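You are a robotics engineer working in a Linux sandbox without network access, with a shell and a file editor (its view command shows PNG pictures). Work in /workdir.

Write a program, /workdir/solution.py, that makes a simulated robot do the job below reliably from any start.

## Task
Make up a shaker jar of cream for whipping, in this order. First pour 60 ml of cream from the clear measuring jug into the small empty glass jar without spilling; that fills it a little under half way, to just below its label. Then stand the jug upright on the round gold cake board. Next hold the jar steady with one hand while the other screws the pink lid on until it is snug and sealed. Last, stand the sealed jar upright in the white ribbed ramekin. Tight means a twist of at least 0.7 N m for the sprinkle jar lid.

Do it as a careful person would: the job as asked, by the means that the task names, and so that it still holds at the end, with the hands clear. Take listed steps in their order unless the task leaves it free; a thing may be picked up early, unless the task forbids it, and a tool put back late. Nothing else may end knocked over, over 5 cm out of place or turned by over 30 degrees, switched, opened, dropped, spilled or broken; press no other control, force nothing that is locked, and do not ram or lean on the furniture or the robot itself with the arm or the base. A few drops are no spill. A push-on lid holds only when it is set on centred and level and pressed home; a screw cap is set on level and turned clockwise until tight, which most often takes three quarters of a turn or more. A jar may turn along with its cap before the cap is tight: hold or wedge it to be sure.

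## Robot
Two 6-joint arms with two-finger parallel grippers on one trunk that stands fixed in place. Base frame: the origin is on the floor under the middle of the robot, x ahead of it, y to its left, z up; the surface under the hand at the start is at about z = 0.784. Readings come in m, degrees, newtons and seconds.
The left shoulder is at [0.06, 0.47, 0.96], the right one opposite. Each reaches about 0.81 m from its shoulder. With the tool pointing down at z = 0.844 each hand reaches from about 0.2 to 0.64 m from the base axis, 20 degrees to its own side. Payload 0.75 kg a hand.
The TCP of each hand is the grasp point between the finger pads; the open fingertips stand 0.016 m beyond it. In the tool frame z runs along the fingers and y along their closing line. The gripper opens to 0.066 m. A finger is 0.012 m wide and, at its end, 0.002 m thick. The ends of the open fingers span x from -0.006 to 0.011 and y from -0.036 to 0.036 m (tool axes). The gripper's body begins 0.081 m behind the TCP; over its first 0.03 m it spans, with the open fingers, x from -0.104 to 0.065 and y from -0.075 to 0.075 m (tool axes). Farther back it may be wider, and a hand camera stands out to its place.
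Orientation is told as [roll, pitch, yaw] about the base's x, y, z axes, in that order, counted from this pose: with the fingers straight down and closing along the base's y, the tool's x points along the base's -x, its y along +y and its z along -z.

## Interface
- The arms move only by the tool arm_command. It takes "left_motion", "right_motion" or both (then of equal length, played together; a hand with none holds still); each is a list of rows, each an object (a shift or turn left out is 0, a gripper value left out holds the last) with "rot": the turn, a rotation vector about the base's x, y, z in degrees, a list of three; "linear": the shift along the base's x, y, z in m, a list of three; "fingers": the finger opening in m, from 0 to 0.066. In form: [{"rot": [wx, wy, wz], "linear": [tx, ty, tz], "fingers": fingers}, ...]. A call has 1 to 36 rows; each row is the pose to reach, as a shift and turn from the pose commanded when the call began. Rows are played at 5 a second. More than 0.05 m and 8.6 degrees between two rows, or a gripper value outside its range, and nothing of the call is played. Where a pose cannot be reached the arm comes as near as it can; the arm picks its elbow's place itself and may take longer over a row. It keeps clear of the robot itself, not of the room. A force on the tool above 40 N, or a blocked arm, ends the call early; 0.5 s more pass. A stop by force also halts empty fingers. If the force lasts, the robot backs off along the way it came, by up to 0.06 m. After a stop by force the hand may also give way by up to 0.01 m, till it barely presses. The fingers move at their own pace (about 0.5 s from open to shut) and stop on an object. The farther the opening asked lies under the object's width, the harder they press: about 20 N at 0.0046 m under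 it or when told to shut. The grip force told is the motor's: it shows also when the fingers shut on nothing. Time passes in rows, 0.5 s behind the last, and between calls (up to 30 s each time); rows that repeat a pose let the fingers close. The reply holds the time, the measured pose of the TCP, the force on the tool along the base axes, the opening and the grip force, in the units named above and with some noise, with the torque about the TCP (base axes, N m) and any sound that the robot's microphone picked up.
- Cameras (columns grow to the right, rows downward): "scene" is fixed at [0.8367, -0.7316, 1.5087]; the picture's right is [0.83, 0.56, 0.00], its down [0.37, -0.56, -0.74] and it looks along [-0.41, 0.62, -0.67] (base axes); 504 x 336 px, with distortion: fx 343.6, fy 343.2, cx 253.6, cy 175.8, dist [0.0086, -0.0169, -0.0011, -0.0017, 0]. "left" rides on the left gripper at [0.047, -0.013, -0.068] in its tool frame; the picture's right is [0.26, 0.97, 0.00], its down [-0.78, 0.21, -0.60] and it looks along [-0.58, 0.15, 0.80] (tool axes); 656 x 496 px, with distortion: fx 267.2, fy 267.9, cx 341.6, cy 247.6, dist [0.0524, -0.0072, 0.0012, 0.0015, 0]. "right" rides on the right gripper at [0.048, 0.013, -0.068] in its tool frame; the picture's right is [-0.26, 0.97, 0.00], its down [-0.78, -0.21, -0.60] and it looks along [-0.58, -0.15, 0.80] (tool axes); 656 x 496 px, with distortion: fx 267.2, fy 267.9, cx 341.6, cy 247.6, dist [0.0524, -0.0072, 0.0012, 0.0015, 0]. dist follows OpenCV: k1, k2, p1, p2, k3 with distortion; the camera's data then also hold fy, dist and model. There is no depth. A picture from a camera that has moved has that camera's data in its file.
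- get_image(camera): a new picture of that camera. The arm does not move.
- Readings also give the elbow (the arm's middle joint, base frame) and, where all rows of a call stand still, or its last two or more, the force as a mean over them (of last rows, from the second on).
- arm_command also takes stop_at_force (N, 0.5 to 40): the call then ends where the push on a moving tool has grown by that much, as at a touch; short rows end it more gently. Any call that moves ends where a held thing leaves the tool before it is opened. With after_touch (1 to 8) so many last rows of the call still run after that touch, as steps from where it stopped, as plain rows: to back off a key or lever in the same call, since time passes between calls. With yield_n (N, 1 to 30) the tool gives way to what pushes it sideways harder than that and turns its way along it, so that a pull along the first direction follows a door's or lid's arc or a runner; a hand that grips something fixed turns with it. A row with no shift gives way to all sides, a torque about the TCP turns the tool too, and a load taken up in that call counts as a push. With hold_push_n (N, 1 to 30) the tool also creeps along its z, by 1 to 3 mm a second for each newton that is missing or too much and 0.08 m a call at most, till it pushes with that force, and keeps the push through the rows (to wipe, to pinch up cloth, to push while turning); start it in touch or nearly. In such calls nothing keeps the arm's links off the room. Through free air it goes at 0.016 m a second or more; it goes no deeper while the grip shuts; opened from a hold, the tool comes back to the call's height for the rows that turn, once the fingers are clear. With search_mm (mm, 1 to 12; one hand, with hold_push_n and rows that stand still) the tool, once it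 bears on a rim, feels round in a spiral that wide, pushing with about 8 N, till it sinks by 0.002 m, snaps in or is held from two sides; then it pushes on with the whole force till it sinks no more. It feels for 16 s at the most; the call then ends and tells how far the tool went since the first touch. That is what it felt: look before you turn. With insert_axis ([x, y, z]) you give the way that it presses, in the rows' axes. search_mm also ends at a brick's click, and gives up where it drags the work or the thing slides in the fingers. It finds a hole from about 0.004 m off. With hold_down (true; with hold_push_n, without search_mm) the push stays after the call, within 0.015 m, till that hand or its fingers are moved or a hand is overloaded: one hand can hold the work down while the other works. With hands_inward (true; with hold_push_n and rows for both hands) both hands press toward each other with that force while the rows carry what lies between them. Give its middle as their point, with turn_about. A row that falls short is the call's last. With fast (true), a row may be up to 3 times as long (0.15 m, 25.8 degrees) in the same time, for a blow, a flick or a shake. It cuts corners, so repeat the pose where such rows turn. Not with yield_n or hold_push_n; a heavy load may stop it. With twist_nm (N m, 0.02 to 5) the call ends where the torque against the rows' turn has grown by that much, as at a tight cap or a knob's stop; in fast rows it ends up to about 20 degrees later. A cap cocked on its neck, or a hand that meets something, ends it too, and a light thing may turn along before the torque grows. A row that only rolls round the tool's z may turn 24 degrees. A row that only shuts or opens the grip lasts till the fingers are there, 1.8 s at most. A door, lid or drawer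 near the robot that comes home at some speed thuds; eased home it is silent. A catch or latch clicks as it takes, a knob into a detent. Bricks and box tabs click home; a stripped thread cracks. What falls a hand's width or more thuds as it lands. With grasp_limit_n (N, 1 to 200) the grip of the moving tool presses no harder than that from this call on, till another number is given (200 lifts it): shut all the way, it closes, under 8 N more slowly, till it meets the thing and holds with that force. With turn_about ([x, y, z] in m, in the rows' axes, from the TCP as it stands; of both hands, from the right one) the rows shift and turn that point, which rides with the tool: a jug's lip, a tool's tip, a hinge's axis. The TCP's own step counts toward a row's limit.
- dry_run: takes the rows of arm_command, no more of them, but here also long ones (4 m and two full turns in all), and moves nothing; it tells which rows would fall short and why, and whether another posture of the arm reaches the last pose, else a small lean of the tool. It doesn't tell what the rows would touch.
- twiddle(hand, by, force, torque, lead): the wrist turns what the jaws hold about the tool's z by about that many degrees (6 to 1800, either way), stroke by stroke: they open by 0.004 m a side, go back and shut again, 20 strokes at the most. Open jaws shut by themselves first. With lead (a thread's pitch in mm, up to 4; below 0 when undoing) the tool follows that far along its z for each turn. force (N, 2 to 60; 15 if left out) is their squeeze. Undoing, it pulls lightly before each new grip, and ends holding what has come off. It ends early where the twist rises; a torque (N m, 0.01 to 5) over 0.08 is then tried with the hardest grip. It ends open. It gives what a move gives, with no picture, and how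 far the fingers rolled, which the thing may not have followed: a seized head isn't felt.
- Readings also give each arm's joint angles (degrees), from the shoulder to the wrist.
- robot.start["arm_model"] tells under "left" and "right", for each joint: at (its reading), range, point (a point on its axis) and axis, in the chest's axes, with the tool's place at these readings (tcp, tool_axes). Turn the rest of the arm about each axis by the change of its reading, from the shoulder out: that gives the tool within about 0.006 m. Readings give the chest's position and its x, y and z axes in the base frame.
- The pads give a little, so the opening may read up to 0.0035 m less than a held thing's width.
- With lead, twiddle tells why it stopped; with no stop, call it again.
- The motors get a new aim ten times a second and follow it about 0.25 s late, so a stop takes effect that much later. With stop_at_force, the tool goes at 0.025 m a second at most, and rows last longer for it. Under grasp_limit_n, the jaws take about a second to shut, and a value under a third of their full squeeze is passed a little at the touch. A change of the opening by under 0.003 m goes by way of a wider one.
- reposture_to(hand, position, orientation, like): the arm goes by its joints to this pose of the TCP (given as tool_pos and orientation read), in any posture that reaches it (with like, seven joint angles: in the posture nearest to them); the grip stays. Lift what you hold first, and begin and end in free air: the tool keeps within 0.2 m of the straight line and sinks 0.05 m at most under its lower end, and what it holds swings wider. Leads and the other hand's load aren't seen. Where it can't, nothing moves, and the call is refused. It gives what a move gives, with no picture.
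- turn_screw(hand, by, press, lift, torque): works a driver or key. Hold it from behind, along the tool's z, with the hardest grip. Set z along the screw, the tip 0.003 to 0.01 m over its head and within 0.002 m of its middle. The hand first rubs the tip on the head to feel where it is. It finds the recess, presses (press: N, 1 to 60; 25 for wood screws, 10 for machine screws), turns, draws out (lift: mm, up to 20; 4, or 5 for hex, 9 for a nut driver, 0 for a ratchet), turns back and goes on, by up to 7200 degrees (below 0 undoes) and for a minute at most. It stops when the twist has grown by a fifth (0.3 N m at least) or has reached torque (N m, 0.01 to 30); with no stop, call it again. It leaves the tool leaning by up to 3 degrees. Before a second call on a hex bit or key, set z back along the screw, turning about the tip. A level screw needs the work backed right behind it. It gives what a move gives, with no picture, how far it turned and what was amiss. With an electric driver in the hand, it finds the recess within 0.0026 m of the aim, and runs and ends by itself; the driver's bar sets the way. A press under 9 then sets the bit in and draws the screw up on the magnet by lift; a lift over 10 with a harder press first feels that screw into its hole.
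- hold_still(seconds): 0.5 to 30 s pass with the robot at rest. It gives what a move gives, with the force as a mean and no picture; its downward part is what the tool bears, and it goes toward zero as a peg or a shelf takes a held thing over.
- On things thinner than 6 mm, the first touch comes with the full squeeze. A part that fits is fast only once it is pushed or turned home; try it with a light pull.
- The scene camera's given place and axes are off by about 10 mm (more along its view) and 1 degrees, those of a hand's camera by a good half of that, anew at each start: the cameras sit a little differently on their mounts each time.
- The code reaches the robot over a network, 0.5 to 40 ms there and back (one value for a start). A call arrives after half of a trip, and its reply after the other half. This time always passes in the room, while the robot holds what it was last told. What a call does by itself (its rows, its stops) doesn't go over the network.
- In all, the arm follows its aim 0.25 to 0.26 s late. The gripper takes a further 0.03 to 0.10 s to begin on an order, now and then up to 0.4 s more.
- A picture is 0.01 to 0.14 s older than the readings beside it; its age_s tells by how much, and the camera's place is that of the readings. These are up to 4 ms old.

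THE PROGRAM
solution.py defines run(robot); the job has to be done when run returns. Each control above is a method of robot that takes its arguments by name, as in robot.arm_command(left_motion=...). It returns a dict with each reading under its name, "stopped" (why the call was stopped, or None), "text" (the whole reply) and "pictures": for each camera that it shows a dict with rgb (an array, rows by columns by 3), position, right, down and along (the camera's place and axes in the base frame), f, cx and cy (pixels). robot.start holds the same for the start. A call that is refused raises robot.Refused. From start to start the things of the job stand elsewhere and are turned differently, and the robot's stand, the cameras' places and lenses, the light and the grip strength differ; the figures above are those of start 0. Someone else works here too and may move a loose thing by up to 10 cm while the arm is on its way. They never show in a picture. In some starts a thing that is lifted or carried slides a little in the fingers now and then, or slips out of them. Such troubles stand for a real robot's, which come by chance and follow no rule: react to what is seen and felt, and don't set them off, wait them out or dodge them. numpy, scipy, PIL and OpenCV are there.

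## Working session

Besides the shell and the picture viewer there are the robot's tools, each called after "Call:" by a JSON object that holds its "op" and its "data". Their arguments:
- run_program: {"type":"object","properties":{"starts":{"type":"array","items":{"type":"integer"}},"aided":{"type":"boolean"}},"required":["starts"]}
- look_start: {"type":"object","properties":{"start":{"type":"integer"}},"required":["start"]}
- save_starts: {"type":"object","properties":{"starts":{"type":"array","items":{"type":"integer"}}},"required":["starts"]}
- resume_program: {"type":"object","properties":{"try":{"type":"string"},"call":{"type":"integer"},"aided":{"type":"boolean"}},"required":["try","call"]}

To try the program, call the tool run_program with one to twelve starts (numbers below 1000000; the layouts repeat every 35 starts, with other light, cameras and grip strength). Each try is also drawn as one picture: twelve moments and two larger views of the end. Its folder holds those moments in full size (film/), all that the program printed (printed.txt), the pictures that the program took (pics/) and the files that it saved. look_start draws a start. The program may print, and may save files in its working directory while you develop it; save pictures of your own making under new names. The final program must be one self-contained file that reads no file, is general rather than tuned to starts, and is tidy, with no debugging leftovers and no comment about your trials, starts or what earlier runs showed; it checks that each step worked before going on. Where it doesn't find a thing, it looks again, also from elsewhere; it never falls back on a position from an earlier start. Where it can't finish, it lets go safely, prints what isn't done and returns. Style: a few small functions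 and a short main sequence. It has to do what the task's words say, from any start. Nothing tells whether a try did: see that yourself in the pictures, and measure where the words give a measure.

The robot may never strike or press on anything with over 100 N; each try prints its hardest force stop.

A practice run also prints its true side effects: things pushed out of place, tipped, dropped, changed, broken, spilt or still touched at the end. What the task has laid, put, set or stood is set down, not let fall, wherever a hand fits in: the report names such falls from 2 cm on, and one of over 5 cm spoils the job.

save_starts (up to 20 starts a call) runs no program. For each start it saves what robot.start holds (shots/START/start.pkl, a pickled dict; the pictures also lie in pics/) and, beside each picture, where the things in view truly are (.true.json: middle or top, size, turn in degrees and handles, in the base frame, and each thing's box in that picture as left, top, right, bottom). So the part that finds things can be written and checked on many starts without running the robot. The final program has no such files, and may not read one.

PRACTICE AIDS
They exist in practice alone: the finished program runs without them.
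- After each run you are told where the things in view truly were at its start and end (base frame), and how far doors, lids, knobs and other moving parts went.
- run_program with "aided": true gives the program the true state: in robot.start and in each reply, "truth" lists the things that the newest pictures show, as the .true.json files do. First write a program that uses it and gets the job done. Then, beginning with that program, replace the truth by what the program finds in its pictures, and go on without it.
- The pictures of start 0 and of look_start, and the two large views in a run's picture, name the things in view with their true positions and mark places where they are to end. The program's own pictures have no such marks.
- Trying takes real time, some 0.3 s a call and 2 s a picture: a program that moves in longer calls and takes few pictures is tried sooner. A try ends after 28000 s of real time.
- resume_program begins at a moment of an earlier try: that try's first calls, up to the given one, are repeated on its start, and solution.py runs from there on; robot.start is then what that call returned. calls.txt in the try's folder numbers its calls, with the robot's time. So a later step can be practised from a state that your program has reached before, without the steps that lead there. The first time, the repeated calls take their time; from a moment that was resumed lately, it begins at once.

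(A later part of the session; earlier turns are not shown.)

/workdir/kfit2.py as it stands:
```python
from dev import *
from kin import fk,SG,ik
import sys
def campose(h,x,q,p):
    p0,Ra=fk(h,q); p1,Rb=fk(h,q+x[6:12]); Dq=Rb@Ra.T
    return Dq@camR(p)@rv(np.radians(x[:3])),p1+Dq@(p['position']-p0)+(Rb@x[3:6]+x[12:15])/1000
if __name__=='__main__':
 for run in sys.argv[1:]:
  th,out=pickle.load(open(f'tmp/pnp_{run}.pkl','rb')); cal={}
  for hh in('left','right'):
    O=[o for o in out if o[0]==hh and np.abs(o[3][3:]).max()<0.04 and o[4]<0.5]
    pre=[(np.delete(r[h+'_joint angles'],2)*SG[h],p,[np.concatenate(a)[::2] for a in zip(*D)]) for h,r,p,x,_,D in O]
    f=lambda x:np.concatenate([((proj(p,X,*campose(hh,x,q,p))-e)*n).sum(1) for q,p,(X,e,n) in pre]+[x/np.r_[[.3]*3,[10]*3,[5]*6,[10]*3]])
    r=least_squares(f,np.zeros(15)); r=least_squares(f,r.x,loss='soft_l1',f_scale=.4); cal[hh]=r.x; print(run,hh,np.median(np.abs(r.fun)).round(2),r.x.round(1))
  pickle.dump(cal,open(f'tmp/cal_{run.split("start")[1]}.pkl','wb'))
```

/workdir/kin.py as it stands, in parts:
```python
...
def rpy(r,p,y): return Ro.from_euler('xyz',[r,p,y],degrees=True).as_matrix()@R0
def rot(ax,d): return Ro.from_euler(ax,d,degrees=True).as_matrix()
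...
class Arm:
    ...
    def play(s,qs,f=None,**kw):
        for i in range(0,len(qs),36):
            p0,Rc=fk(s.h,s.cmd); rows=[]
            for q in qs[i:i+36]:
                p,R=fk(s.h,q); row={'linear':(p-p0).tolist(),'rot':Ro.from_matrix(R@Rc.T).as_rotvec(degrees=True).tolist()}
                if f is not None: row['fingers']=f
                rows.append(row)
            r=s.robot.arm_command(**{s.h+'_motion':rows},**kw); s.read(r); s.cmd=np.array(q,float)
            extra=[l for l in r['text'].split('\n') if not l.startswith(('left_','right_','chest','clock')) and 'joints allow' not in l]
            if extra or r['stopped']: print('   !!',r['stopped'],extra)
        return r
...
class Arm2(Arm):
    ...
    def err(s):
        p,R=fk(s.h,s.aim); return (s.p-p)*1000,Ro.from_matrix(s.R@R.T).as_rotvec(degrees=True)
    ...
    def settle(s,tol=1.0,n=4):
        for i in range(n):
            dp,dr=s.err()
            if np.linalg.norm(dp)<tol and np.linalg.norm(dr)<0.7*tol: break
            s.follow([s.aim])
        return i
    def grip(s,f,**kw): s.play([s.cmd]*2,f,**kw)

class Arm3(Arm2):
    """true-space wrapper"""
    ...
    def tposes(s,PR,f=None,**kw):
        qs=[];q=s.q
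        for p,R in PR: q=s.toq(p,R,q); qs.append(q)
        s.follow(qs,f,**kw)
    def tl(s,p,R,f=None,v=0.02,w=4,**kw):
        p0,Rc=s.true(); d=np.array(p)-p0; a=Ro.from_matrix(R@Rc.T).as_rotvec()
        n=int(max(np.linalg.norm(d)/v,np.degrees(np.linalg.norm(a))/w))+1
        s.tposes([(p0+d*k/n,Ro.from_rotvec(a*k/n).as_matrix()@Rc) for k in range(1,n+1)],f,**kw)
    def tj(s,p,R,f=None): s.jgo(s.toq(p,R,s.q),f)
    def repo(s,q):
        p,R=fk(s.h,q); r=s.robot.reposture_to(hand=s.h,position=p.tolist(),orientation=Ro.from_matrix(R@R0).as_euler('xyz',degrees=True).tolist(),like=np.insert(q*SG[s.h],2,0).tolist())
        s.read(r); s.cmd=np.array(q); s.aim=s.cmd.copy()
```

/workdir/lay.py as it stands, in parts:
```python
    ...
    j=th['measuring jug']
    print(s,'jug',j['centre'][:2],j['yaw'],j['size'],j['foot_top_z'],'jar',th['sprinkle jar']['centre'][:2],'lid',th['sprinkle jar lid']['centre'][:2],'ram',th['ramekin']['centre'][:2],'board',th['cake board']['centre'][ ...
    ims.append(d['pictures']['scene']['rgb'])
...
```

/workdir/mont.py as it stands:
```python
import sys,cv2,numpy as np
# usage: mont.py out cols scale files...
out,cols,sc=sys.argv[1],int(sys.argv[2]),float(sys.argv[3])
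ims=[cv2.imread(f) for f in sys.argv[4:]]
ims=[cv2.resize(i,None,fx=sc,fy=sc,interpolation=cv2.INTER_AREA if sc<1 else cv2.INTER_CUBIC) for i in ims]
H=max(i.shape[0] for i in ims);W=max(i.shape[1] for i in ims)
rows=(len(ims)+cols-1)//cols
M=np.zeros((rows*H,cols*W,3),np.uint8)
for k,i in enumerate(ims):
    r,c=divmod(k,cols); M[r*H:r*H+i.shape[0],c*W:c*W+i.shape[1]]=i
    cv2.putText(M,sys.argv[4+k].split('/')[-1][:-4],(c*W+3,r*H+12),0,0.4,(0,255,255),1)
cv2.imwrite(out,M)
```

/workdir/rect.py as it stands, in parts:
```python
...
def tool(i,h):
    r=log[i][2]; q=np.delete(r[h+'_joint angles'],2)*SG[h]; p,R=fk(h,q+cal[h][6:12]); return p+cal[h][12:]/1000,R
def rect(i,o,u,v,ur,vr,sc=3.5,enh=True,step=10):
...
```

Call:
{"op": "run_program", "data": {"starts": [16], "aided": true}}

```text
start 16: the program ran to its end; ended at 191 s after 123 calls; force stops 3, the hardest at 51 N; side effects: none; picture: runs/010_start16/film.png
truly, at the start (base frame, m): measuring jug middle [0.395, -0.252, 0.856], turned -144.0 degrees; sprinkle jar middle [0.424, -0.007, 0.83], turned -62.0 degrees; cake board middle [0.647, -0.226, 0.785], turned 84.0 degrees; ramekin middle [0.61, 0.111, 0.807], turned -103.0 degrees; sprinkle jar lid middle [0.4, 0.105, 0.791], turned -90.0 degrees; bundled apron middle [0.368, 0.452, 0.844], turned -82.0 degrees
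truly, at the end (base frame, m): measuring jug middle [0.337, -0.197, 0.856], turned -118.0 degrees; sprinkle jar middle [0.424, -0.007, 0.83], turned -62.0 degrees; cake board middle [0.647, -0.226, 0.785], turned 84.0 degrees; ramekin middle [0.61, 0.111, 0.807], turned -103.0 degrees; sprinkle jar lid middle [0.4, 0.105, 0.791], turned -90.0 degrees; bundled apron middle [0.368, 0.452, 0.844], turned -82.0 degrees
```

```bash
cd /workdir && cat runs/010_start16/o.txt
```

```text
[   2.5   17.   110.8   36.4   82.7 -138.2]
at 15.4 [10.1 -0.7  7.6] [ 1.6 -2.6 -0.2] gap 0.0319 0.0 [0.394, -0.245, 0.856] -144.0 tilt 0 [0.784, 0.929]
   !! stopped in row 3 (right hand): the force on the tool passed its limit at 45 N (the readings are from after the stop); the commanded pose is now the measured one ['stops so far: 1, the hardest at 45 N', 'stopped in row 3 (right hand): the force on the tool passed its limit at 45 N (the readings are from after the stop); the commanded pose is now the measured one']
   !! None ['stops so far: 1, the hardest at 45 N']
   !! None ['stops so far: 1, the hardest at 45 N']
settled 20.4 [ 7.7 -0.5  8.3] [ 1.4 -2.  -0.5] gap 0.0319 0.1 [0.392, -0.244, 0.856] -145.0 tilt 0 [0.783, 0.929]
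   !! None ['stops so far: 1, the hardest at 45 N']
GRIP 45 0.0 0.07 21.6 [ 4.6 -1.   6.6] [ 0.1 -0.9 -0.4] gap 0.0087 33.3 [0.391, -0.242, 0.857] -145.0 tilt 2 [0.781, 0.933]
   !! None ['stops so far: 1, the hardest at 45 N']
lift 23.8 [-5.6 -1.6 -9.3] [-2.6  2.   0.3] gap 0.0087 32.8 [0.38, -0.243, 0.861] -144.0 tilt 5 [0.78, 0.943]
   !! None ['stops so far: 1, the hardest at 45 N']
   !! None ['stops so far: 1, the hardest at 45 N']
   !! None ['stops so far: 1, the hardest at 45 N']
settled 27.8 [-0.4 -0.7 -1.6] [-0.2 -0.1 -0.2] gap 0.0087 32.6 [0.385, -0.242, 0.866] -144.0 tilt 7 [0.783, 0.95]
[ 1.8  1.   1.5 -1.5  0.6  2.5] [0.1 1.8 0.7 0.3 0.2 0.5]
   !! None ['stops so far: 1, the hardest at 45 N']
   F16 29.9 [-0.9 -0.9 -1.8] [-0.1 -0.1 -0.1] gap 0.0091 17.1 [0.385, -0.242, 0.864] -144.0 tilt 8 [0.779, 0.95]
   !! None ['stops so far: 1, the hardest at 45 N']
down 32.3 [-5.3  1.   4.4] [1.2 0.5 0.8] gap 0.0091 17.4 [0.38, -0.24, 0.858] -144.0 tilt 4 [0.78, 0.936]
   !! None ['stops so far: 1, the hardest at 45 N']
open 34.2 [-5.3  1.1  4.6] [1.3 0.5 1. ] gap 0.0323 0.0 [0.385, -0.236, 0.856] -144.0 tilt 0 [0.784, 0.929]
   !! None ['stops so far: 1, the hardest at 45 N']
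   !! None ['stops so far: 1, the hardest at 45 N']
   !! None ['stops so far: 1, the hardest at 45 N']
   !! None ['stops so far: 1, the hardest at 45 N']
[   6.3   15.8  114.    39.    78.5 -137.9]
   !! None ['stops so far: 1, the hardest at 45 N']
at 43.3 [10.3 -1.1 16.1] [ 2.7 -4.1 -0. ] gap 0.0319 0.1 [0.377, -0.222, 0.856] -142.0 tilt 0 [0.783, 0.929]
   !! stopped in row 3 (right hand): the force on the tool passed its limit at 51 N (the readings are from after the stop); the commanded pose is now the measured one ['stops so far: 2, the hardest at 51 N', 'stopped in row 3 (right hand): the force on the tool passed its limit at 51 N (the readings are from after the stop); the commanded pose is now the measured one']
   !! None ['stops so far: 2, the hardest at 51 N']
   !! stopped in row 3 (right hand): the force on the tool passed its limit at 44 N (the readings are from after the stop); the commanded pose is now the measured one ['stops so far: 3, the hardest at 51 N', 'stopped in row 3 (right hand): the force on the tool passed its limit at 44 N (the readings are from after the stop); the commanded pose is now the measured one']
   !! None ['stops so far: 3, the hardest at 51 N']
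settled 48.1 [10.2 -1.9 16.2] [ 2. -4. -0.] gap 0.0323 0.0 [0.377, -0.222, 0.856] -142.0 tilt 0 [0.783, 0.929]
   !! None ['stops so far: 3, the hardest at 51 N']
GRIP 45 0.015 0.07 49.2 [ 7.7 -2.4 14.8] [ 0.8 -2.8 -0.5] gap 0.0095 32.9 [0.378, -0.219, 0.856] -142.0 tilt 1 [0.783, 0.93]
   !! None ['stops so far: 3, the hardest at 51 N']
lift 51.3 [ 1.  -2.6 -5.1] [-2.7  0.6 -0. ] gap 0.0095 32.5 [0.371, -0.219, 0.86] -141.0 tilt 4 [0.781, 0.939]
   !! None ['stops so far: 3, the hardest at 51 N']
   !! None ['stops so far: 3, the hardest at 51 N']
   !! None ['stops so far: 3, the hardest at 51 N']
   !! None ['stops so far: 3, the hardest at 51 N']
settled 56.9 [-0.6  0.7 -0.8] [-0.1  0.5 -0.1] gap 0.0095 33.2 [0.37, -0.217, 0.862] -143.0 tilt 6 [0.781, 0.943]
[ 6.   9.5  2.5 -4.3  0.8 10.9] [0.1 1.8 0.2 0.2 0.3 0.4]
   !! None ['stops so far: 3, the hardest at 51 N']
   F16 59.0 [-0.7  0.8 -0.7] [-0.1  0.5 -0.3] gap 0.0099 17.2 [0.37, -0.217, 0.862] -143.0 tilt 6 [0.781, 0.943]
   !! None ['stops so far: 3, the hardest at 51 N']
down 61.4 [-8.6 -0.5  9.3] [ 1.8 -0.2  1. ] gap 0.0103 16.6 [0.361, -0.218, 0.859] -142.0 tilt 6 [0.777, 0.94]
   !! None ['stops so far: 3, the hardest at 51 N']
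open 63.0 [-8.7 -0.6  9.3] [ 1.7 -0.1  1. ] gap 0.0323 0.0 [0.368, -0.215, 0.856] -142.0 tilt 0 [0.784, 0.929]
   !! None ['stops so far: 3, the hardest at 51 N']
   !! None ['stops so far: 3, the hardest at 51 N']
   !! None ['stops so far: 3, the hardest at 51 N']
   !! None ['stops so far: 3, the hardest at 51 N']
[   1.5   27.1  109.1   47.5   94.9 -145.3]
   !! None ['stops so far: 3, the hardest at 51 N']
at 72.4 [-15.3 -12.    0.1] [-0.3  1.1  0.6] gap 0.0327 0.6 [0.362, -0.226, 0.856] -160.0 tilt 0 [0.784, 0.929]
   !! None ['stops so far: 3, the hardest at 51 N']
   !! None ['stops so far: 3, the hardest at 51 N']
   !! None ['stops so far: 3, the hardest at 51 N']
   !! None ['stops so far: 3, the hardest at 51 N']
settled 77.8 [-2.1  0.1 -0.4] [-0.   0.1 -0.1] gap 0.0323 0.1 [0.367, -0.216, 0.856] -154.0 tilt 0 [0.784, 0.929]
   !! None ['stops so far: 3, the hardest at 51 N']
GRIP 25 0.0 0.085 78.9 [-1.2  0.2  0.1] [ 0. -0. -0.] gap 0.0103 33.0 [0.366, -0.216, 0.856] -153.0 tilt 0 [0.784, 0.929]
   !! None ['stops so far: 3, the hardest at 51 N']
lift 81.3 [ 8.1  1.4 -4.4] [-1.5  0.5 -0.1] gap 0.0095 32.8 [0.364, -0.202, 0.87] -141.0 tilt 10 [0.781, 0.959]
   !! None ['stops so far: 3, the hardest at 51 N']
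   !! None ['stops so far: 3, the hardest at 51 N']
settled 84.0 [-0.4 -1.   0.4] [-0.3 -0.1  0.2] gap 0.0095 33.0 [0.355, -0.203, 0.877] -140.0 tilt 9 [0.788, 0.965]
[ 6.6  9.1  2.5 -6.8  0.   6.5] [0.1 1.7 0.4 0.2 0.4 0.3]
   !! None ['stops so far: 3, the hardest at 51 N']
   F16 86.2 [-1.3 -1.2  0.2] [-0.3  0.   0.1] gap 0.0099 17.6 [0.353, -0.203, 0.875] -140.0 tilt 10 [0.785, 0.965]
   !! None ['stops so far: 3, the hardest at 51 N']
down 88.7 [-7.9 -1.4  2.9] [ 1.3 -0.1  0.7] gap 0.0095 16.7 [0.347, -0.201, 0.857] -139.0 tilt 1 [0.783, 0.932]
   !! None ['stops so far: 3, the hardest at 51 N']
open 89.8 [-8.1 -1.4  3.5] [1.2 0.1 0.6] gap 0.0315 0.0 [0.347, -0.202, 0.856] -138.0 tilt 0 [0.784, 0.929]
   !! None ['stops so far: 3, the hardest at 51 N']
   !! None ['stops so far: 3, the hardest at 51 N']
   !! None ['stops so far: 3, the hardest at 51 N']
   !! None ['stops so far: 3, the hardest at 51 N']
[   6.3   26.1  112.    47.5   92.  -147.2]
   !! None ['stops so far: 3, the hardest at 51 N']
at 98.7 [-11.4 -16.1   4.4] [-0.8 -0.3  0.6] gap 0.0315 0.0 [0.336, -0.207, 0.856] -150.0 tilt 0 [0.784, 0.929]
   !! None ['stops so far: 3, the hardest at 51 N']
   !! None ['stops so far: 3, the hardest at 51 N']
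   !! None ['stops so far: 3, the hardest at 51 N']
   !! None ['stops so far: 3, the hardest at 51 N']
settled 104.1 [2.5 2.8 4.1] [ 0.6 -0.7 -0.2] gap 0.0315 0.0 [0.339, -0.193, 0.857] -145.0 tilt 1 [0.783, 0.931]
   !! None ['stops so far: 3, the hardest at 51 N']
GRIP 25 0.015 0.085 105.2 [2.3 2.4 4. ] [ 0.7 -1.  -0.1] gap 0.0099 33.2 [0.341, -0.192, 0.856] -145.0 tilt 0 [0.784, 0.929]
   !! None ['stops so far: 3, the hardest at 51 N']
lift 107.6 [ 5.5  0.4 -4.8] [-1.2  0.6 -0.1] gap 0.0095 33.1 [0.342, -0.193, 0.871] -143.0 tilt 5 [0.791, 0.95]
   !! None ['stops so far: 3, the hardest at 51 N']
   !! None ['stops so far: 3, the hardest at 51 N']
settled 110.3 [0.8 0.4 1.7] [0.1 0.1 0.1] gap 0.0095 33.0 [0.338, -0.192, 0.879] -143.0 tilt 3 [0.801, 0.957]
[ 7.3  9.8  1.3 -6.1 -0.5  7.3] [0.1 1.8 0.7 0.2 0.5 0.3]
   !! None ['stops so far: 3, the hardest at 51 N']
   F16 112.4 [0.9 0.4 1.3] [ 0. -0. -0.] gap 0.0099 17.4 [0.337, -0.192, 0.878] -142.0 tilt 4 [0.799, 0.957]
   !! None ['stops so far: 3, the hardest at 51 N']
   F11 114.6 [0.8 0.3 1.2] [ 0.1 -0.  -0.1] gap 0.0122 10.9 [0.336, -0.194, 0.867] -143.0 tilt 11 [0.779, 0.955]
   !! None ['stops so far: 3, the hardest at 51 N']
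down 117.1 [-5.  -2.5  4.9] [ 1.3 -0.9  0.5] gap 0.0099 9.7 [0.333, -0.195, 0.856] -143.0 tilt 0 [0.784, 0.929]
   !! None ['stops so far: 3, the hardest at 51 N']
open 119.1 [-5.1 -2.7  4.8] [ 1.3 -1.   0.6] gap 0.0319 0.0 [0.333, -0.195, 0.856] -143.0 tilt 0 [0.784, 0.929]
   !! None ['stops so far: 3, the hardest at 51 N']
   !! None ['stops so far: 3, the hardest at 51 N']
   !! None ['stops so far: 3, the hardest at 51 N']
   !! None ['stops so far: 3, the hardest at 51 N']
[   8.1   21.7  122.3   52.7   85.2 -148.8]
   !! None ['stops so far: 3, the hardest at 51 N']
at 127.8 [ -8.4 -13.3   1.2] [-1.2 -1.   0.1] gap 0.0319 0.5 [0.325, -0.192, 0.856] -146.0 tilt 0 [0.784, 0.929]
   !! None ['stops so far: 3, the hardest at 51 N']
   !! None ['stops so far: 3, the hardest at 51 N']
   !! None ['stops so far: 3, the hardest at 51 N']
   !! None ['stops so far: 3, the hardest at 51 N']
settled 133.3 [-2.3 -1.  -0.8] [-0.3  0.5 -0.1] gap 0.0319 0.0 [0.329, -0.181, 0.856] -140.0 tilt 0 [0.784, 0.929]
   !! None ['stops so far: 3, the hardest at 51 N']
GRIP 25 0.025 0.085 134.5 [-1.8 -0.3 -0.7] [0.  0.1 0.1] gap 0.0053 33.2 [0.321, -0.183, 0.856] -138.0 tilt 0 [0.784, 0.929]
   !! None ['stops so far: 3, the hardest at 51 N']
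lift 137.1 [ 8.3  3.  -3.9] [-1.   0.3 -0.3] gap 0.0049 33.1 [0.334, -0.184, 0.876] -141.0 tilt 6 [0.793, 0.959]
   !! None ['stops so far: 3, the hardest at 51 N']
   !! None ['stops so far: 3, the hardest at 51 N']
   !! None ['stops so far: 3, the hardest at 51 N']
   !! None ['stops so far: 3, the hardest at 51 N']
settled 142.8 [-3.3 -1.8 -2.3] [-0.6  0.5 -0.1] gap 0.0049 32.9 [0.323, -0.189, 0.878] -141.0 tilt 6 [0.795, 0.961]
[ 7.3 11.5 -0.4 -5.1  0.7  6.1] [0.1 1.7 0.2 0.3 0.3 0.4]
   !! None ['stops so far: 3, the hardest at 51 N']
   F16 145.0 [-2.6 -1.1 -1.2] [-0.4  0.4 -0.2] gap 0.0053 16.9 [0.323, -0.188, 0.879] -141.0 tilt 6 [0.795, 0.962]
   !! None ['stops so far: 3, the hardest at 51 N']
   F11 147.1 [-2.1 -0.7 -0.8] [-0.1  0.1 -0.2] gap 0.0053 10.6 [0.324, -0.188, 0.879] -141.0 tilt 6 [0.796, 0.962]
   !! None ['stops so far: 3, the hardest at 51 N']
   F7 149.3 [-2.2 -1.  -0.3] [-0.   0.2  0. ] gap 0.0061 8.2 [0.324, -0.189, 0.878] -142.0 tilt 7 [0.793, 0.963]
   !! None ['stops so far: 3, the hardest at 51 N']
   F4 151.4 [-1.7 -0.8 -0.6] [ 0.  -0.1 -0. ] gap 0.0095 6.3 [0.324, -0.193, 0.868] -144.0 tilt 13 [0.774, 0.962]
   !! None ['stops so far: 3, the hardest at 51 N']
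down 153.7 [-0.9  0.9  5.9] [ 2.2 -1.4  0.1] gap 0.0046 5.2 [0.324, -0.184, 0.857] -135.0 tilt 1 [0.782, 0.931]
   !! None ['stops so far: 3, the hardest at 51 N']
open 155.3 [-1.   0.8  5.8] [ 2.  -1.3  0.1] gap 0.0315 0.1 [0.325, -0.183, 0.856] -135.0 tilt 0 [0.784, 0.929]
   !! None ['stops so far: 3, the hardest at 51 N']
   !! None ['stops so far: 3, the hardest at 51 N']
   !! None ['stops so far: 3, the hardest at 51 N']
   !! None ['stops so far: 3, the hardest at 51 N']
[   7.1   38.5  109.7   54.6  104.8 -154.3]
   !! None ['stops so far: 3, the hardest at 51 N']
at 165.0 [ -6.4 -12.5   6.7] [ 0.  -1.   0.4] gap 0.0315 0.1 [0.325, -0.183, 0.856] -135.0 tilt 0 [0.784, 0.929]
   !! None ['stops so far: 3, the hardest at 51 N']
   !! None ['stops so far: 3, the hardest at 51 N']
   !! None ['stops so far: 3, the hardest at 51 N']
   !! None ['stops so far: 3, the hardest at 51 N']
settled 170.5 [ 1.1  1.1 -0.7] [ 0.  -0.1 -0.4] gap 0.0315 0.0 [0.326, -0.183, 0.856] -134.0 tilt 0 [0.784, 0.929]
   !! None ['stops so far: 3, the hardest at 51 N']
GRIP 5 0.015 0.095 171.6 [ 0.8  1.  -0.6] [ 0.9 -0.9 -0.3] gap 0.0038 32.9 [0.327, -0.183, 0.856] -134.0 tilt 0 [0.784, 0.929]
   !! None ['stops so far: 3, the hardest at 51 N']
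lift 174.2 [ 3.6  1.  -3.3] [-1.7  1.1 -0.2] gap 0.0034 33.3 [0.329, -0.185, 0.877] -135.0 tilt 5 [0.798, 0.957]
   !! None ['stops so far: 3, the hardest at 51 N']
   !! None ['stops so far: 3, the hardest at 51 N']
settled 176.8 [ 0.5 -0.2 -0.1] [ 0.2 -0.2  0.3] gap 0.0034 33.6 [0.326, -0.185, 0.883] -134.0 tilt 2 [0.807, 0.96]
[ 8.3 10.  -0.6 -8.2 -0.3  3.4] [0.1 1.7 0.7 0.2 0.3 0.3]
   !! None ['stops so far: 3, the hardest at 51 N']
   F16 179.0 [ 0.8 -0.7 -0.1] [-0.  -0.2  0.2] gap 0.0038 16.6 [0.327, -0.186, 0.883] -135.0 tilt 3 [0.806, 0.959]
   !! None ['stops so far: 3, the hardest at 51 N']
   F11 181.2 [ 0.8 -0.7  0. ] [-0.  -0.2  0.2] gap 0.0038 10.2 [0.327, -0.187, 0.882] -135.0 tilt 3 [0.805, 0.96]
   !! None ['stops so far: 3, the hardest at 51 N']
   F7 183.3 [ 0.7 -0.7  0. ] [-0.  -0.2  0.2] gap 0.0057 9.2 [0.326, -0.189, 0.876] -135.0 tilt 7 [0.793, 0.959]
   !! None ['stops so far: 3, the hardest at 51 N']
   F4 185.4 [ 0.5 -0.8  0.3] [ 0.2 -0.4  0.2] gap 0.0091 5.1 [0.323, -0.191, 0.868] -135.0 tilt 13 [0.778, 0.959]
   !! stopped in row 5 (right hand): the held thing left the tool; the commanded pose is now the measured one ['stops so far: 3, the hardest at 51 N', 'stopped in row 5 (right hand): the held thing left the tool; the commanded pose is now the measured one']
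down 186.8 [-1.4 -1.3 14.1] [-0.1  0.3  0.1] gap 0.0034 13.3 [0.326, -0.188, 0.862] -135.0 tilt 3 [0.784, 0.94]
   !! None ['stops so far: 3, the hardest at 51 N']
open 188.8 [-1.8 -2.  13.2] [-0.9  0.7  0.3] gap 0.0315 0.0 [0.325, -0.187, 0.856] -132.0 tilt 0 [0.783, 0.93]
   !! None ['stops so far: 3, the hardest at 51 N']
```

```bash
cd /workdir && sed -i "s/('left_','right_','chest','clock')/('left_','right_','chest','clock','stops so')/" kin.py && ls runs/010_start16/pics/*right.png && python mont.py tmp/a.png 2 1 $(ls runs/010_start16/pics/*right.png | sed -n '2p;8p;11p;13p') && python - <<'E'
from rect import *
a=[rect(i,J,hd,Z,(-90,120),(-10,160)) for i in(5,7)]
b=[]
for i,ax in((10,0),(11,1)):
    p,R=tool(i,'right'); im=rect(i,p,R[:,ax],-R[:,2],(-105,105),(-30,140),3.5,False); b.append(np.clip(im*2.,0,255).astype(np.uint8))
cv2.imwrite('tmp/b.png',np.vstack([np.hstack(a),np.hstack(b)]))
E
```

```text
runs/010_start16/pics/000_right.png
runs/010_start16/pics/016_right.png
runs/010_start16/pics/022_right.png
runs/010_start16/pics/040_right.png
runs/010_start16/pics/047_right.png
runs/010_start16/pics/065_right.png
runs/010_start16/pics/070_right.png
runs/010_start16/pics/087_right.png
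runs/010_start16/pics/092_right.png
runs/010_start16/pics/110_right.png
runs/010_start16/pics/117_right.png
runs/010_start16/pics/138_right.png
runs/010_start16/pics/142_right.png
```

View /workdir/tmp/a.png

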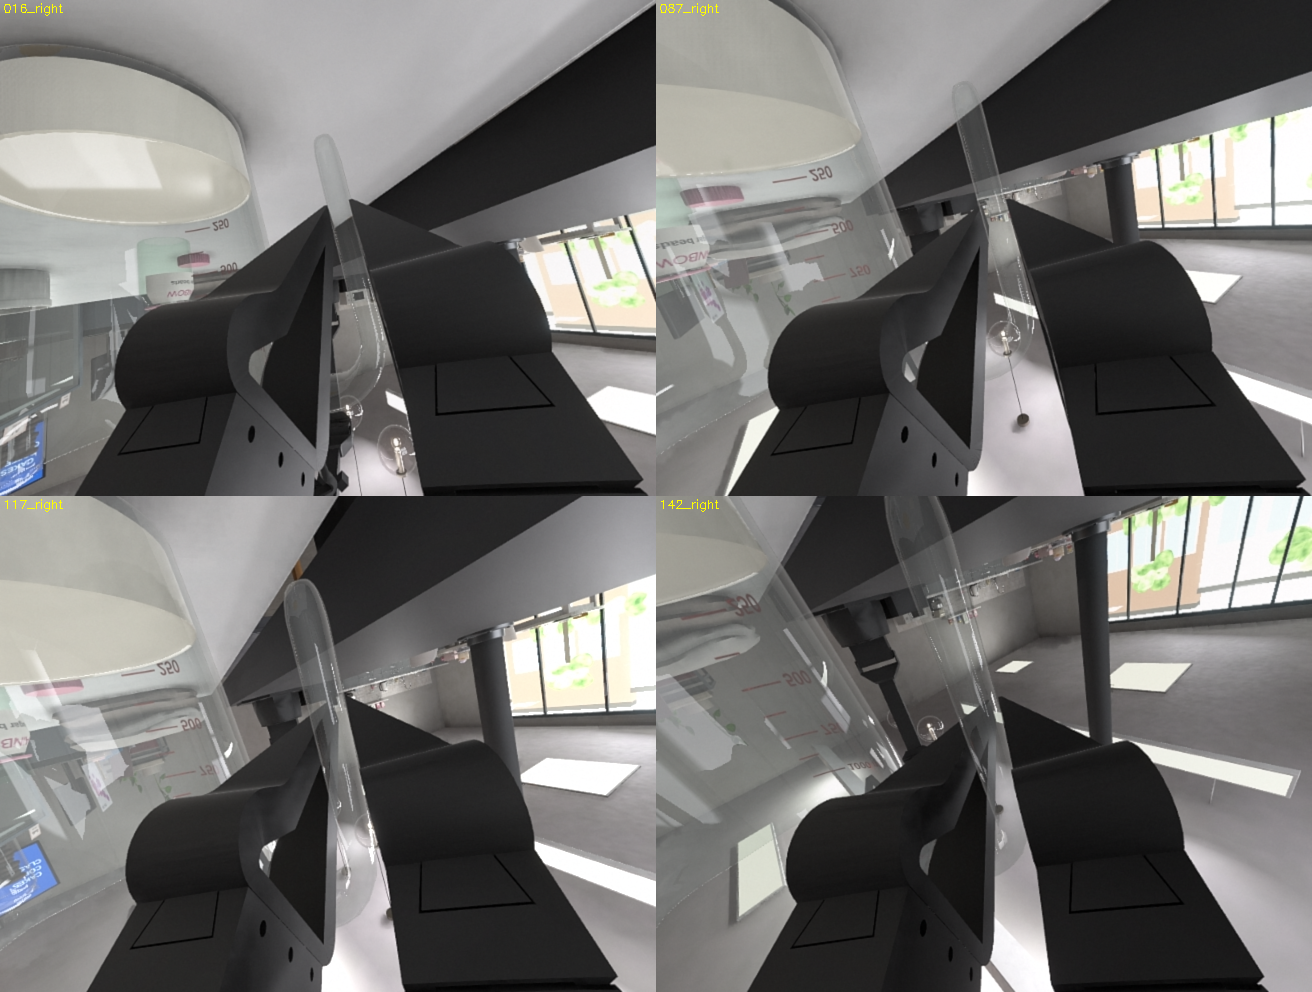

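View /workdir/tmp/b.png

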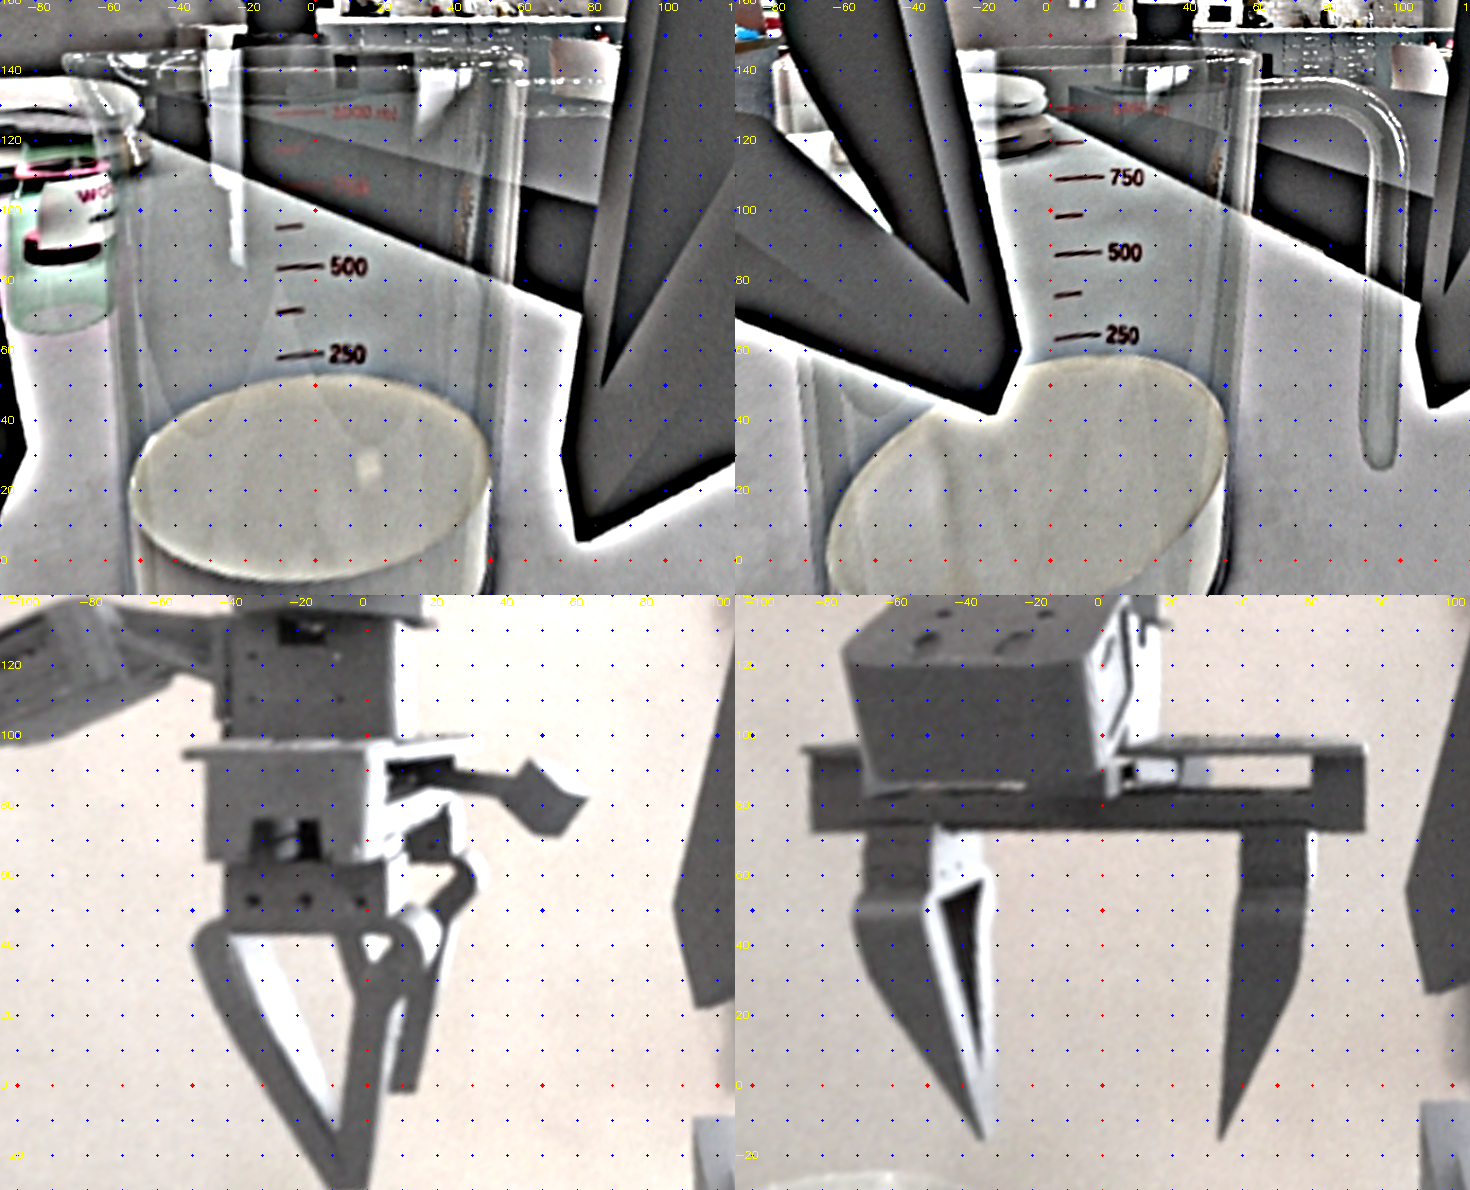

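```bash
cd /workdir && cat > solution.py <<'E'
import sys; sys.path.insert(0,'/workdir')
from kin import *
import pickle
np.set_printoptions(suppress=True,linewidth=200,precision=1)
def U(a): return np.array([np.cos(np.radians(a)),np.sin(np.radians(a)),0])
def run(robot):
    cal=pickle.load(open('/workdir/tmp/cal_41.pkl','rb')); log=[]
    a=Arm3(robot,'right',cal['right']); l=Arm3(robot,'left',cal['left']); sys.stdout=open('o.txt','w',buffering=1)
    def th(n='measuring jug',r=None): return [t for t in (r or a.r)['truth'] if t['name']==n][0]
    def show(t): j=th(); print(t,a.r['clock'],*a.err(),'gap',a.gap,j['centre'],j['yaw'],'tilt',j['tilt'],j['foot_top_z'],a.mid)
    def pic(h,tag):
        g=robot.get_image(camera=h); log.append((h,tag,a.q,l.q,g))
    robot.get_image(camera='scene'); a.repo(a.q); l.repo(np.array([0,-20,90,0,90,0.]))
    jar=np.array(th('sprinkle jar')['centre']); jar[2]=.784
    j=th(); yaw=j['yaw']; u=U(yaw); c=np.array(j['centre'])-0.0147*u; c[2]=.784
    R=rpy(0,5-90,yaw+90); p=c+u*0.0955+[0,0,.095]+0.013*R[:,2]; back=p-R[:,2]*0.06
    a.tj(back+[0,0,.12],R,0.032); a.tl(back,R); a.settle(2,2); print(a.q)
    pic('right','pre')
    a.tl(p,R,v=0.01,learn=False); show('at')
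    a.grip(0); show('grip'); pic('right','grip')
    a.tl(p+[0,0,0.03],R,v=0.005); show('lift'); a.settle(2); show('settled'); pic('right','lift')
    Rj=rot('z',yaw+180); lip=R.T@(c-u*.0705+[0,0,.145]-p); G=Rj.T@R
    az=150
    def pose(t,back=0.008,h=0.112): Rt=rot('z',az)@rot('y',t)@G; return jar-U(az)*back+[0,0,h]-Rt@lip,Rt
    Rl=rpy(0,-50,-75); l.tj(jar+[0,0,.16]-Rl[:,2]*.13,Rl); l.tl(jar+[0,0,.03]-Rl[:,2]*.13,Rl); print(l.q)
    a.tl(*pose(0,.05,.175),v=.012,w=3); show('near'); pic('left','near'); pic('right','near')
    a.tposes([pose(t,.05-.042*t/50,.175-.05*t/50) for t in np.arange(2,50.1,2)]); a.settle(); show('50'); pic('left','50'); pic('right','50'); pic('scene','50')
    print(a.q)
    a.tposes([pose(t,h=.125-.0008*(t-50)) for t in np.arange(51,60.1,1)]); show('60'); pic('left','60')
    for t in np.arange(61,73,1):
        a.tposes([pose(t,h=.117)],learn=False); show(str(t)); pic('left',str(t)); print('    ',{k:v for k,v in th('sprinkle jar').items() if k not in('size','box','name')})
    pic('scene','end'); pic('right','end'); print(a.r['truth'])
    pickle.dump(log,open('log.pkl','wb'))
E
```

```text
(no output)
```

Call:
{"op": "run_program", "data": {"starts": [41], "aided": true}}

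```text
start 41: the program ran to its end; ended at 61 s after 52 calls; force stops 0; side effects: jug tipped; jug is still touched; picture: runs/011_start41/film.png
truly, at the start (base frame, m): measuring jug middle [0.292, -0.104, 0.856], turned -8.0 degrees; sprinkle jar middle [0.336, 0.073, 0.83], turned -134.0 degrees; cake board middle [0.525, -0.127, 0.785], turned -34.0 degrees; ramekin middle [0.558, 0.105, 0.807], turned 123.0 degrees; sprinkle jar lid middle [0.4, 0.215, 0.791], turned -90.0 degrees; bundled apron middle [0.368, 0.452, 0.844], turned -82.0 degrees; bundled apron middle [0.37, 0.465, 0.806], turned -90.0 degrees
truly, at the end (base frame, m): measuring jug middle [0.429, 0.014, 0.962], turned -37.0 degrees; sprinkle jar middle [0.336, 0.073, 0.83], turned -134.0 degrees; cake board middle [0.525, -0.127, 0.785], turned -34.0 degrees; ramekin middle [0.558, 0.105, 0.807], turned 123.0 degrees; sprinkle jar lid middle [0.4, 0.215, 0.791], turned -90.0 degrees; bundled apron middle [0.368, 0.452, 0.844], turned -82.0 degrees; bundled apron middle [0.37, 0.465, 0.806], turned -90.0 degrees; candle cup middle [0.68, 0.115, 0.806], turned -90.0 degrees
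```

```bash
cd /workdir && cat runs/011_start41/o.txt; ls runs/011_start41/pics/*.png | tr '\n' ' '
```

```text
[ 23.1  30.9 131.  -65.3 -76.8  16.3]
at 16.7 [ 0.8 -0.7 -0. ] [-0.3  0.4 -0.3] gap 0.032 [0.292, -0.104, 0.856] -8.0 tilt 0 [0.784, 0.929] [-0.  -1.2 -0.2  0.2 -0.1  0.1]
grip 17.8 [ 0.2 -0.6  1.1] [ 0.1  0.9 -0.3] gap 0.0049 [0.293, -0.104, 0.856] -8.0 tilt 0 [0.783, 0.929] [-0.  -1.2 -0.2  0.2 -0.1  0.1]
lift 20.1 [-1.  -1.  -6.3] [-0.7 -0.4 -0. ] gap 0.0047 [0.293, -0.105, 0.874] -8.0 tilt 4 [0.796, 0.952] [-0.  -1.6 -0.3  0.1 -0.4  1. ]
settled 21.4 [-0.7 -0.7 -0.8] [-0.4 -0.1  0.1] gap 0.0047 [0.293, -0.104, 0.88] -8.0 tilt 3 [0.803, 0.958] [-0.  -1.5 -0.4  0.4 -0.6  1. ]
[-36.2   3.1 136.2 -89.7  31.9 124.9]
near 34.2 [ 0.1 -2.  -4.3] [-0.6 -0.1 -0. ] gap 0.0047 [0.455, 0.004, 0.876] -30.0 tilt 4 [0.798, 0.954] [ 0.1 -1.7 -0.6  0.5 -0.5  1.3]
50 41.7 [-0.1 -0.6  0.2] [-0.   0.4 -0.4] gap 0.004 [0.444, 0.009, 0.925] -30.0 tilt 53 [0.811, 1.039] [ 0.1 -2.1 -0.7  0.2 -0.7  0.8]
[ 46.9  28.7  98.3 -20.4 -35.  -36.1]
60 44.9 [ 0.8  0.4 -0.6] [ 0.4  0.2 -0. ] gap 0.004 [0.441, 0.013, 0.936] -31.0 tilt 63 [0.825, 1.048] [ 0.1 -2.3 -0.6  0.1 -0.5  0.5]
61 46.2 [-2.4  1.2  0.4] [0.4 0.2 0.3] gap 0.004 [0.438, 0.014, 0.94] -31.0 tilt 64 [0.829, 1.051] [ 0.1 -2.3 -0.6  0.1 -0.5  0.5]
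     {'centre': [0.336, 0.073, 0.83], 'yaw': -134.0, 'tilt': 0, 'foot_top_z': [0.784, 0.877]}
62 47.5 [-2.9  1.5  2. ] [0.4 0.1 0.4] gap 0.004 [0.437, 0.014, 0.943] -31.0 tilt 65 [0.833, 1.054] [ 0.1 -2.3 -0.6  0.1 -0.5  0.5]
     {'centre': [0.336, 0.073, 0.83], 'yaw': -134.0, 'tilt': 0, 'foot_top_z': [0.784, 0.877]}
63 49.0 [-0.9  1.4  0.4] [0.1 0.2 0.3] gap 0.003 [0.437, 0.01, 0.943] -34.0 tilt 65 [0.832, 1.053] [ 0.1 -2.3 -0.6  0.1 -0.5  0.5]
     {'centre': [0.336, 0.073, 0.83], 'yaw': -134.0, 'tilt': 0, 'foot_top_z': [0.784, 0.877]}
64 50.3 [0.4 0.2 1. ] [ 0.1  0.3 -0.1] gap 0.003 [0.437, 0.01, 0.945] -34.0 tilt 66 [0.836, 1.055] [ 0.1 -2.3 -0.6  0.1 -0.5  0.5]
     {'centre': [0.336, 0.073, 0.83], 'yaw': -134.0, 'tilt': 0, 'foot_top_z': [0.784, 0.877]}
65 51.6 [-0.6  0.7  2.3] [ 0.4 -0.   0.1] gap 0.003 [0.436, 0.011, 0.948] -36.0 tilt 67 [0.839, 1.058] [ 0.1 -2.3 -0.6  0.1 -0.5  0.5]
     {'centre': [0.336, 0.073, 0.83], 'yaw': -134.0, 'tilt': 0, 'foot_top_z': [0.784, 0.877]}
66 53.0 [-0.8  0.2  2.8] [ 0.5  0.2 -0.2] gap 0.003 [0.435, 0.011, 0.951] -36.0 tilt 68 [0.841, 1.06] [ 0.1 -2.3 -0.6  0.1 -0.5  0.5]
     {'centre': [0.336, 0.073, 0.83], 'yaw': -134.0, 'tilt': 0, 'foot_top_z': [0.784, 0.877]}
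67 54.3 [-0.9  0.8 -0.6] [0.1 0.5 0.1] gap 0.003 [0.433, 0.011, 0.949] -34.0 tilt 69 [0.841, 1.058] [ 0.1 -2.3 -0.6  0.1 -0.5  0.5]
     {'centre': [0.336, 0.073, 0.83], 'yaw': -134.0, 'tilt': 0, 'foot_top_z': [0.784, 0.877]}
68 55.6 [-2.7  1.4  4.8] [0.7 0.2 0.5] gap 0.003 [0.432, 0.013, 0.956] -36.0 tilt 70 [0.848, 1.065] [ 0.1 -2.3 -0.6  0.1 -0.5  0.5]
     {'centre': [0.336, 0.073, 0.83], 'yaw': -134.0, 'tilt': 0, 'foot_top_z': [0.784, 0.877]}
69 57.1 [-1.9  1.2  1.1] [0.2 0.3 0.4] gap 0.003 [0.431, 0.012, 0.955] -35.0 tilt 71 [0.848, 1.062] [ 0.1 -2.3 -0.6  0.1 -0.5  0.5]
     {'centre': [0.336, 0.073, 0.83], 'yaw': -134.0, 'tilt': 0, 'foot_top_z': [0.784, 0.877]}
70 58.4 [-0.6  0.1  4.2] [0.6 0.1 0. ] gap 0.0029 [0.432, 0.013, 0.96] -37.0 tilt 72 [0.853, 1.066] [ 0.1 -2.3 -0.6  0.1 -0.5  0.5]
     {'centre': [0.336, 0.073, 0.83], 'yaw': -134.0, 'tilt': 0, 'foot_top_z': [0.784, 0.877]}
71 59.7 [-1.4  1.1  1.3] [ 0.5  0.5 -0. ] gap 0.0029 [0.43, 0.014, 0.959] -37.0 tilt 73 [0.853, 1.065] [ 0.1 -2.3 -0.6  0.1 -0.5  0.5]
     {'centre': [0.336, 0.073, 0.83], 'yaw': -134.0, 'tilt': 0, 'foot_top_z': [0.784, 0.877]}
72 61.1 [-1.6  0.8  2.9] [0.4 0.3 0.2] gap 0.0029 [0.429, 0.014, 0.962] -37.0 tilt 74 [0.857, 1.067] [ 0.1 -2.3 -0.6  0.1 -0.5  0.5]
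     {'centre': [0.336, 0.073, 0.83], 'yaw': -134.0, 'tilt': 0, 'foot_top_z': [0.784, 0.877]}
[{'name': 'measuring jug', 'centre': [0.429, 0.014, 0.962], 'size': [0.173, 0.12, 0.145], 'yaw': -37.0, 'tilt': 74, 'foot_top_z': [0.857, 1.067], 'handles': [[0.441, 0.004, 1.041]]}, {'name': 'sprinkle jar', 'centre': [0.336, 0.073, 0.83], 'size': [0.052, 0.052, 0.093], 'yaw': -134.0, 'tilt': 0, 'foot_top_z': [0.784, 0.877]}, {'name': 'cake board', 'centre': [0.525, -0.127, 0.785], 'size': [0.17, 0.17, 0.003], 'yaw': -34.0, 'tilt': 0, 'foot_top_z': [0.784, 0.786]}, {'name': 'ramekin', 'centre': [0.558, 0.105, 0.807], 'size': [0.09, 0.088, 0.046], 'yaw': 123.0, 'tilt': 0, 'foot_top_z': [0.784, 0.83]}, {'name': 'sprinkle jar lid', 'centre': [0.4, 0.215, 0.791], 'size': [0.044, 0.044, 0.015], 'yaw': -90.0, 'tilt': 0, 'foot_top_z': [0.784, 0.799]}, {'name': 'bundled apron', 'centre': [0.368, 0.452, 0.844], 'size': [0.274, 0.232, 0.045], 'yaw': -82.0, 'tilt': 2, 'foot_top_z': [0.81, 0.877]}, {'name': 'bundled apron', 'centre': [0.37, 0.465, 0.806], 'size': [0.322, 0.235, 0.045], 'yaw': -90.0, 'tilt': 0, 'foot_top_z': [0.784, 0.829]}, {'name': 'candle cup', 'centre': [0.68, 0.115, 0.806], 'size': [0.044, 0.043, 0.045], 'yaw': -90.0, 'tilt': 0, 'foot_top_z': [0.784, 0.829]}]
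runs/011_start41/pics/000_left.png runs/011_start41/pics/000_right.png runs/011_start41/pics/000_scene.png runs/011_start41/pics/001_scene.png runs/011_start41/pics/010_right.png runs/011_start41/pics/013_right.png runs/011_start41/pics/017_right.png runs/011_start41/pics/023_left.png runs/011_start41/pics/024_right.png runs/011_start41/pics/028_left.png runs/011_start41/pics/029_right.png runs/011_start41/pics/030_scene.png runs/011_start41/pics/032_left.png runs/011_start41/pics/034_left.png runs/011_start41/pics/037_left.png runs/011_start41/pics/039_left.png runs/011_start41/pics/041_left.png runs/011_start41/pics/043_left.png runs/011_start41/pics/046_left.png runs/011_start41/pics/048_left.png runs/011_start41/pics/050_left.png runs/011_start41/pics/052_left.png runs/011_start41/pics/055_left.png runs/011_start41/pics/057_left.png runs/011_start41/pics/059_left.png runs/011_start41/pics/060_scene.png runs/011_start41/pics/061_right.png 
```

```bash
cd /workdir/runs/011_start41/pics && python ../../../mont.py /workdir/tmp/a.png 3 0.9 010_right.png 013_right.png 061_right.png 023_left.png 028_left.png 059_left.png
```

```text
(no output)
```

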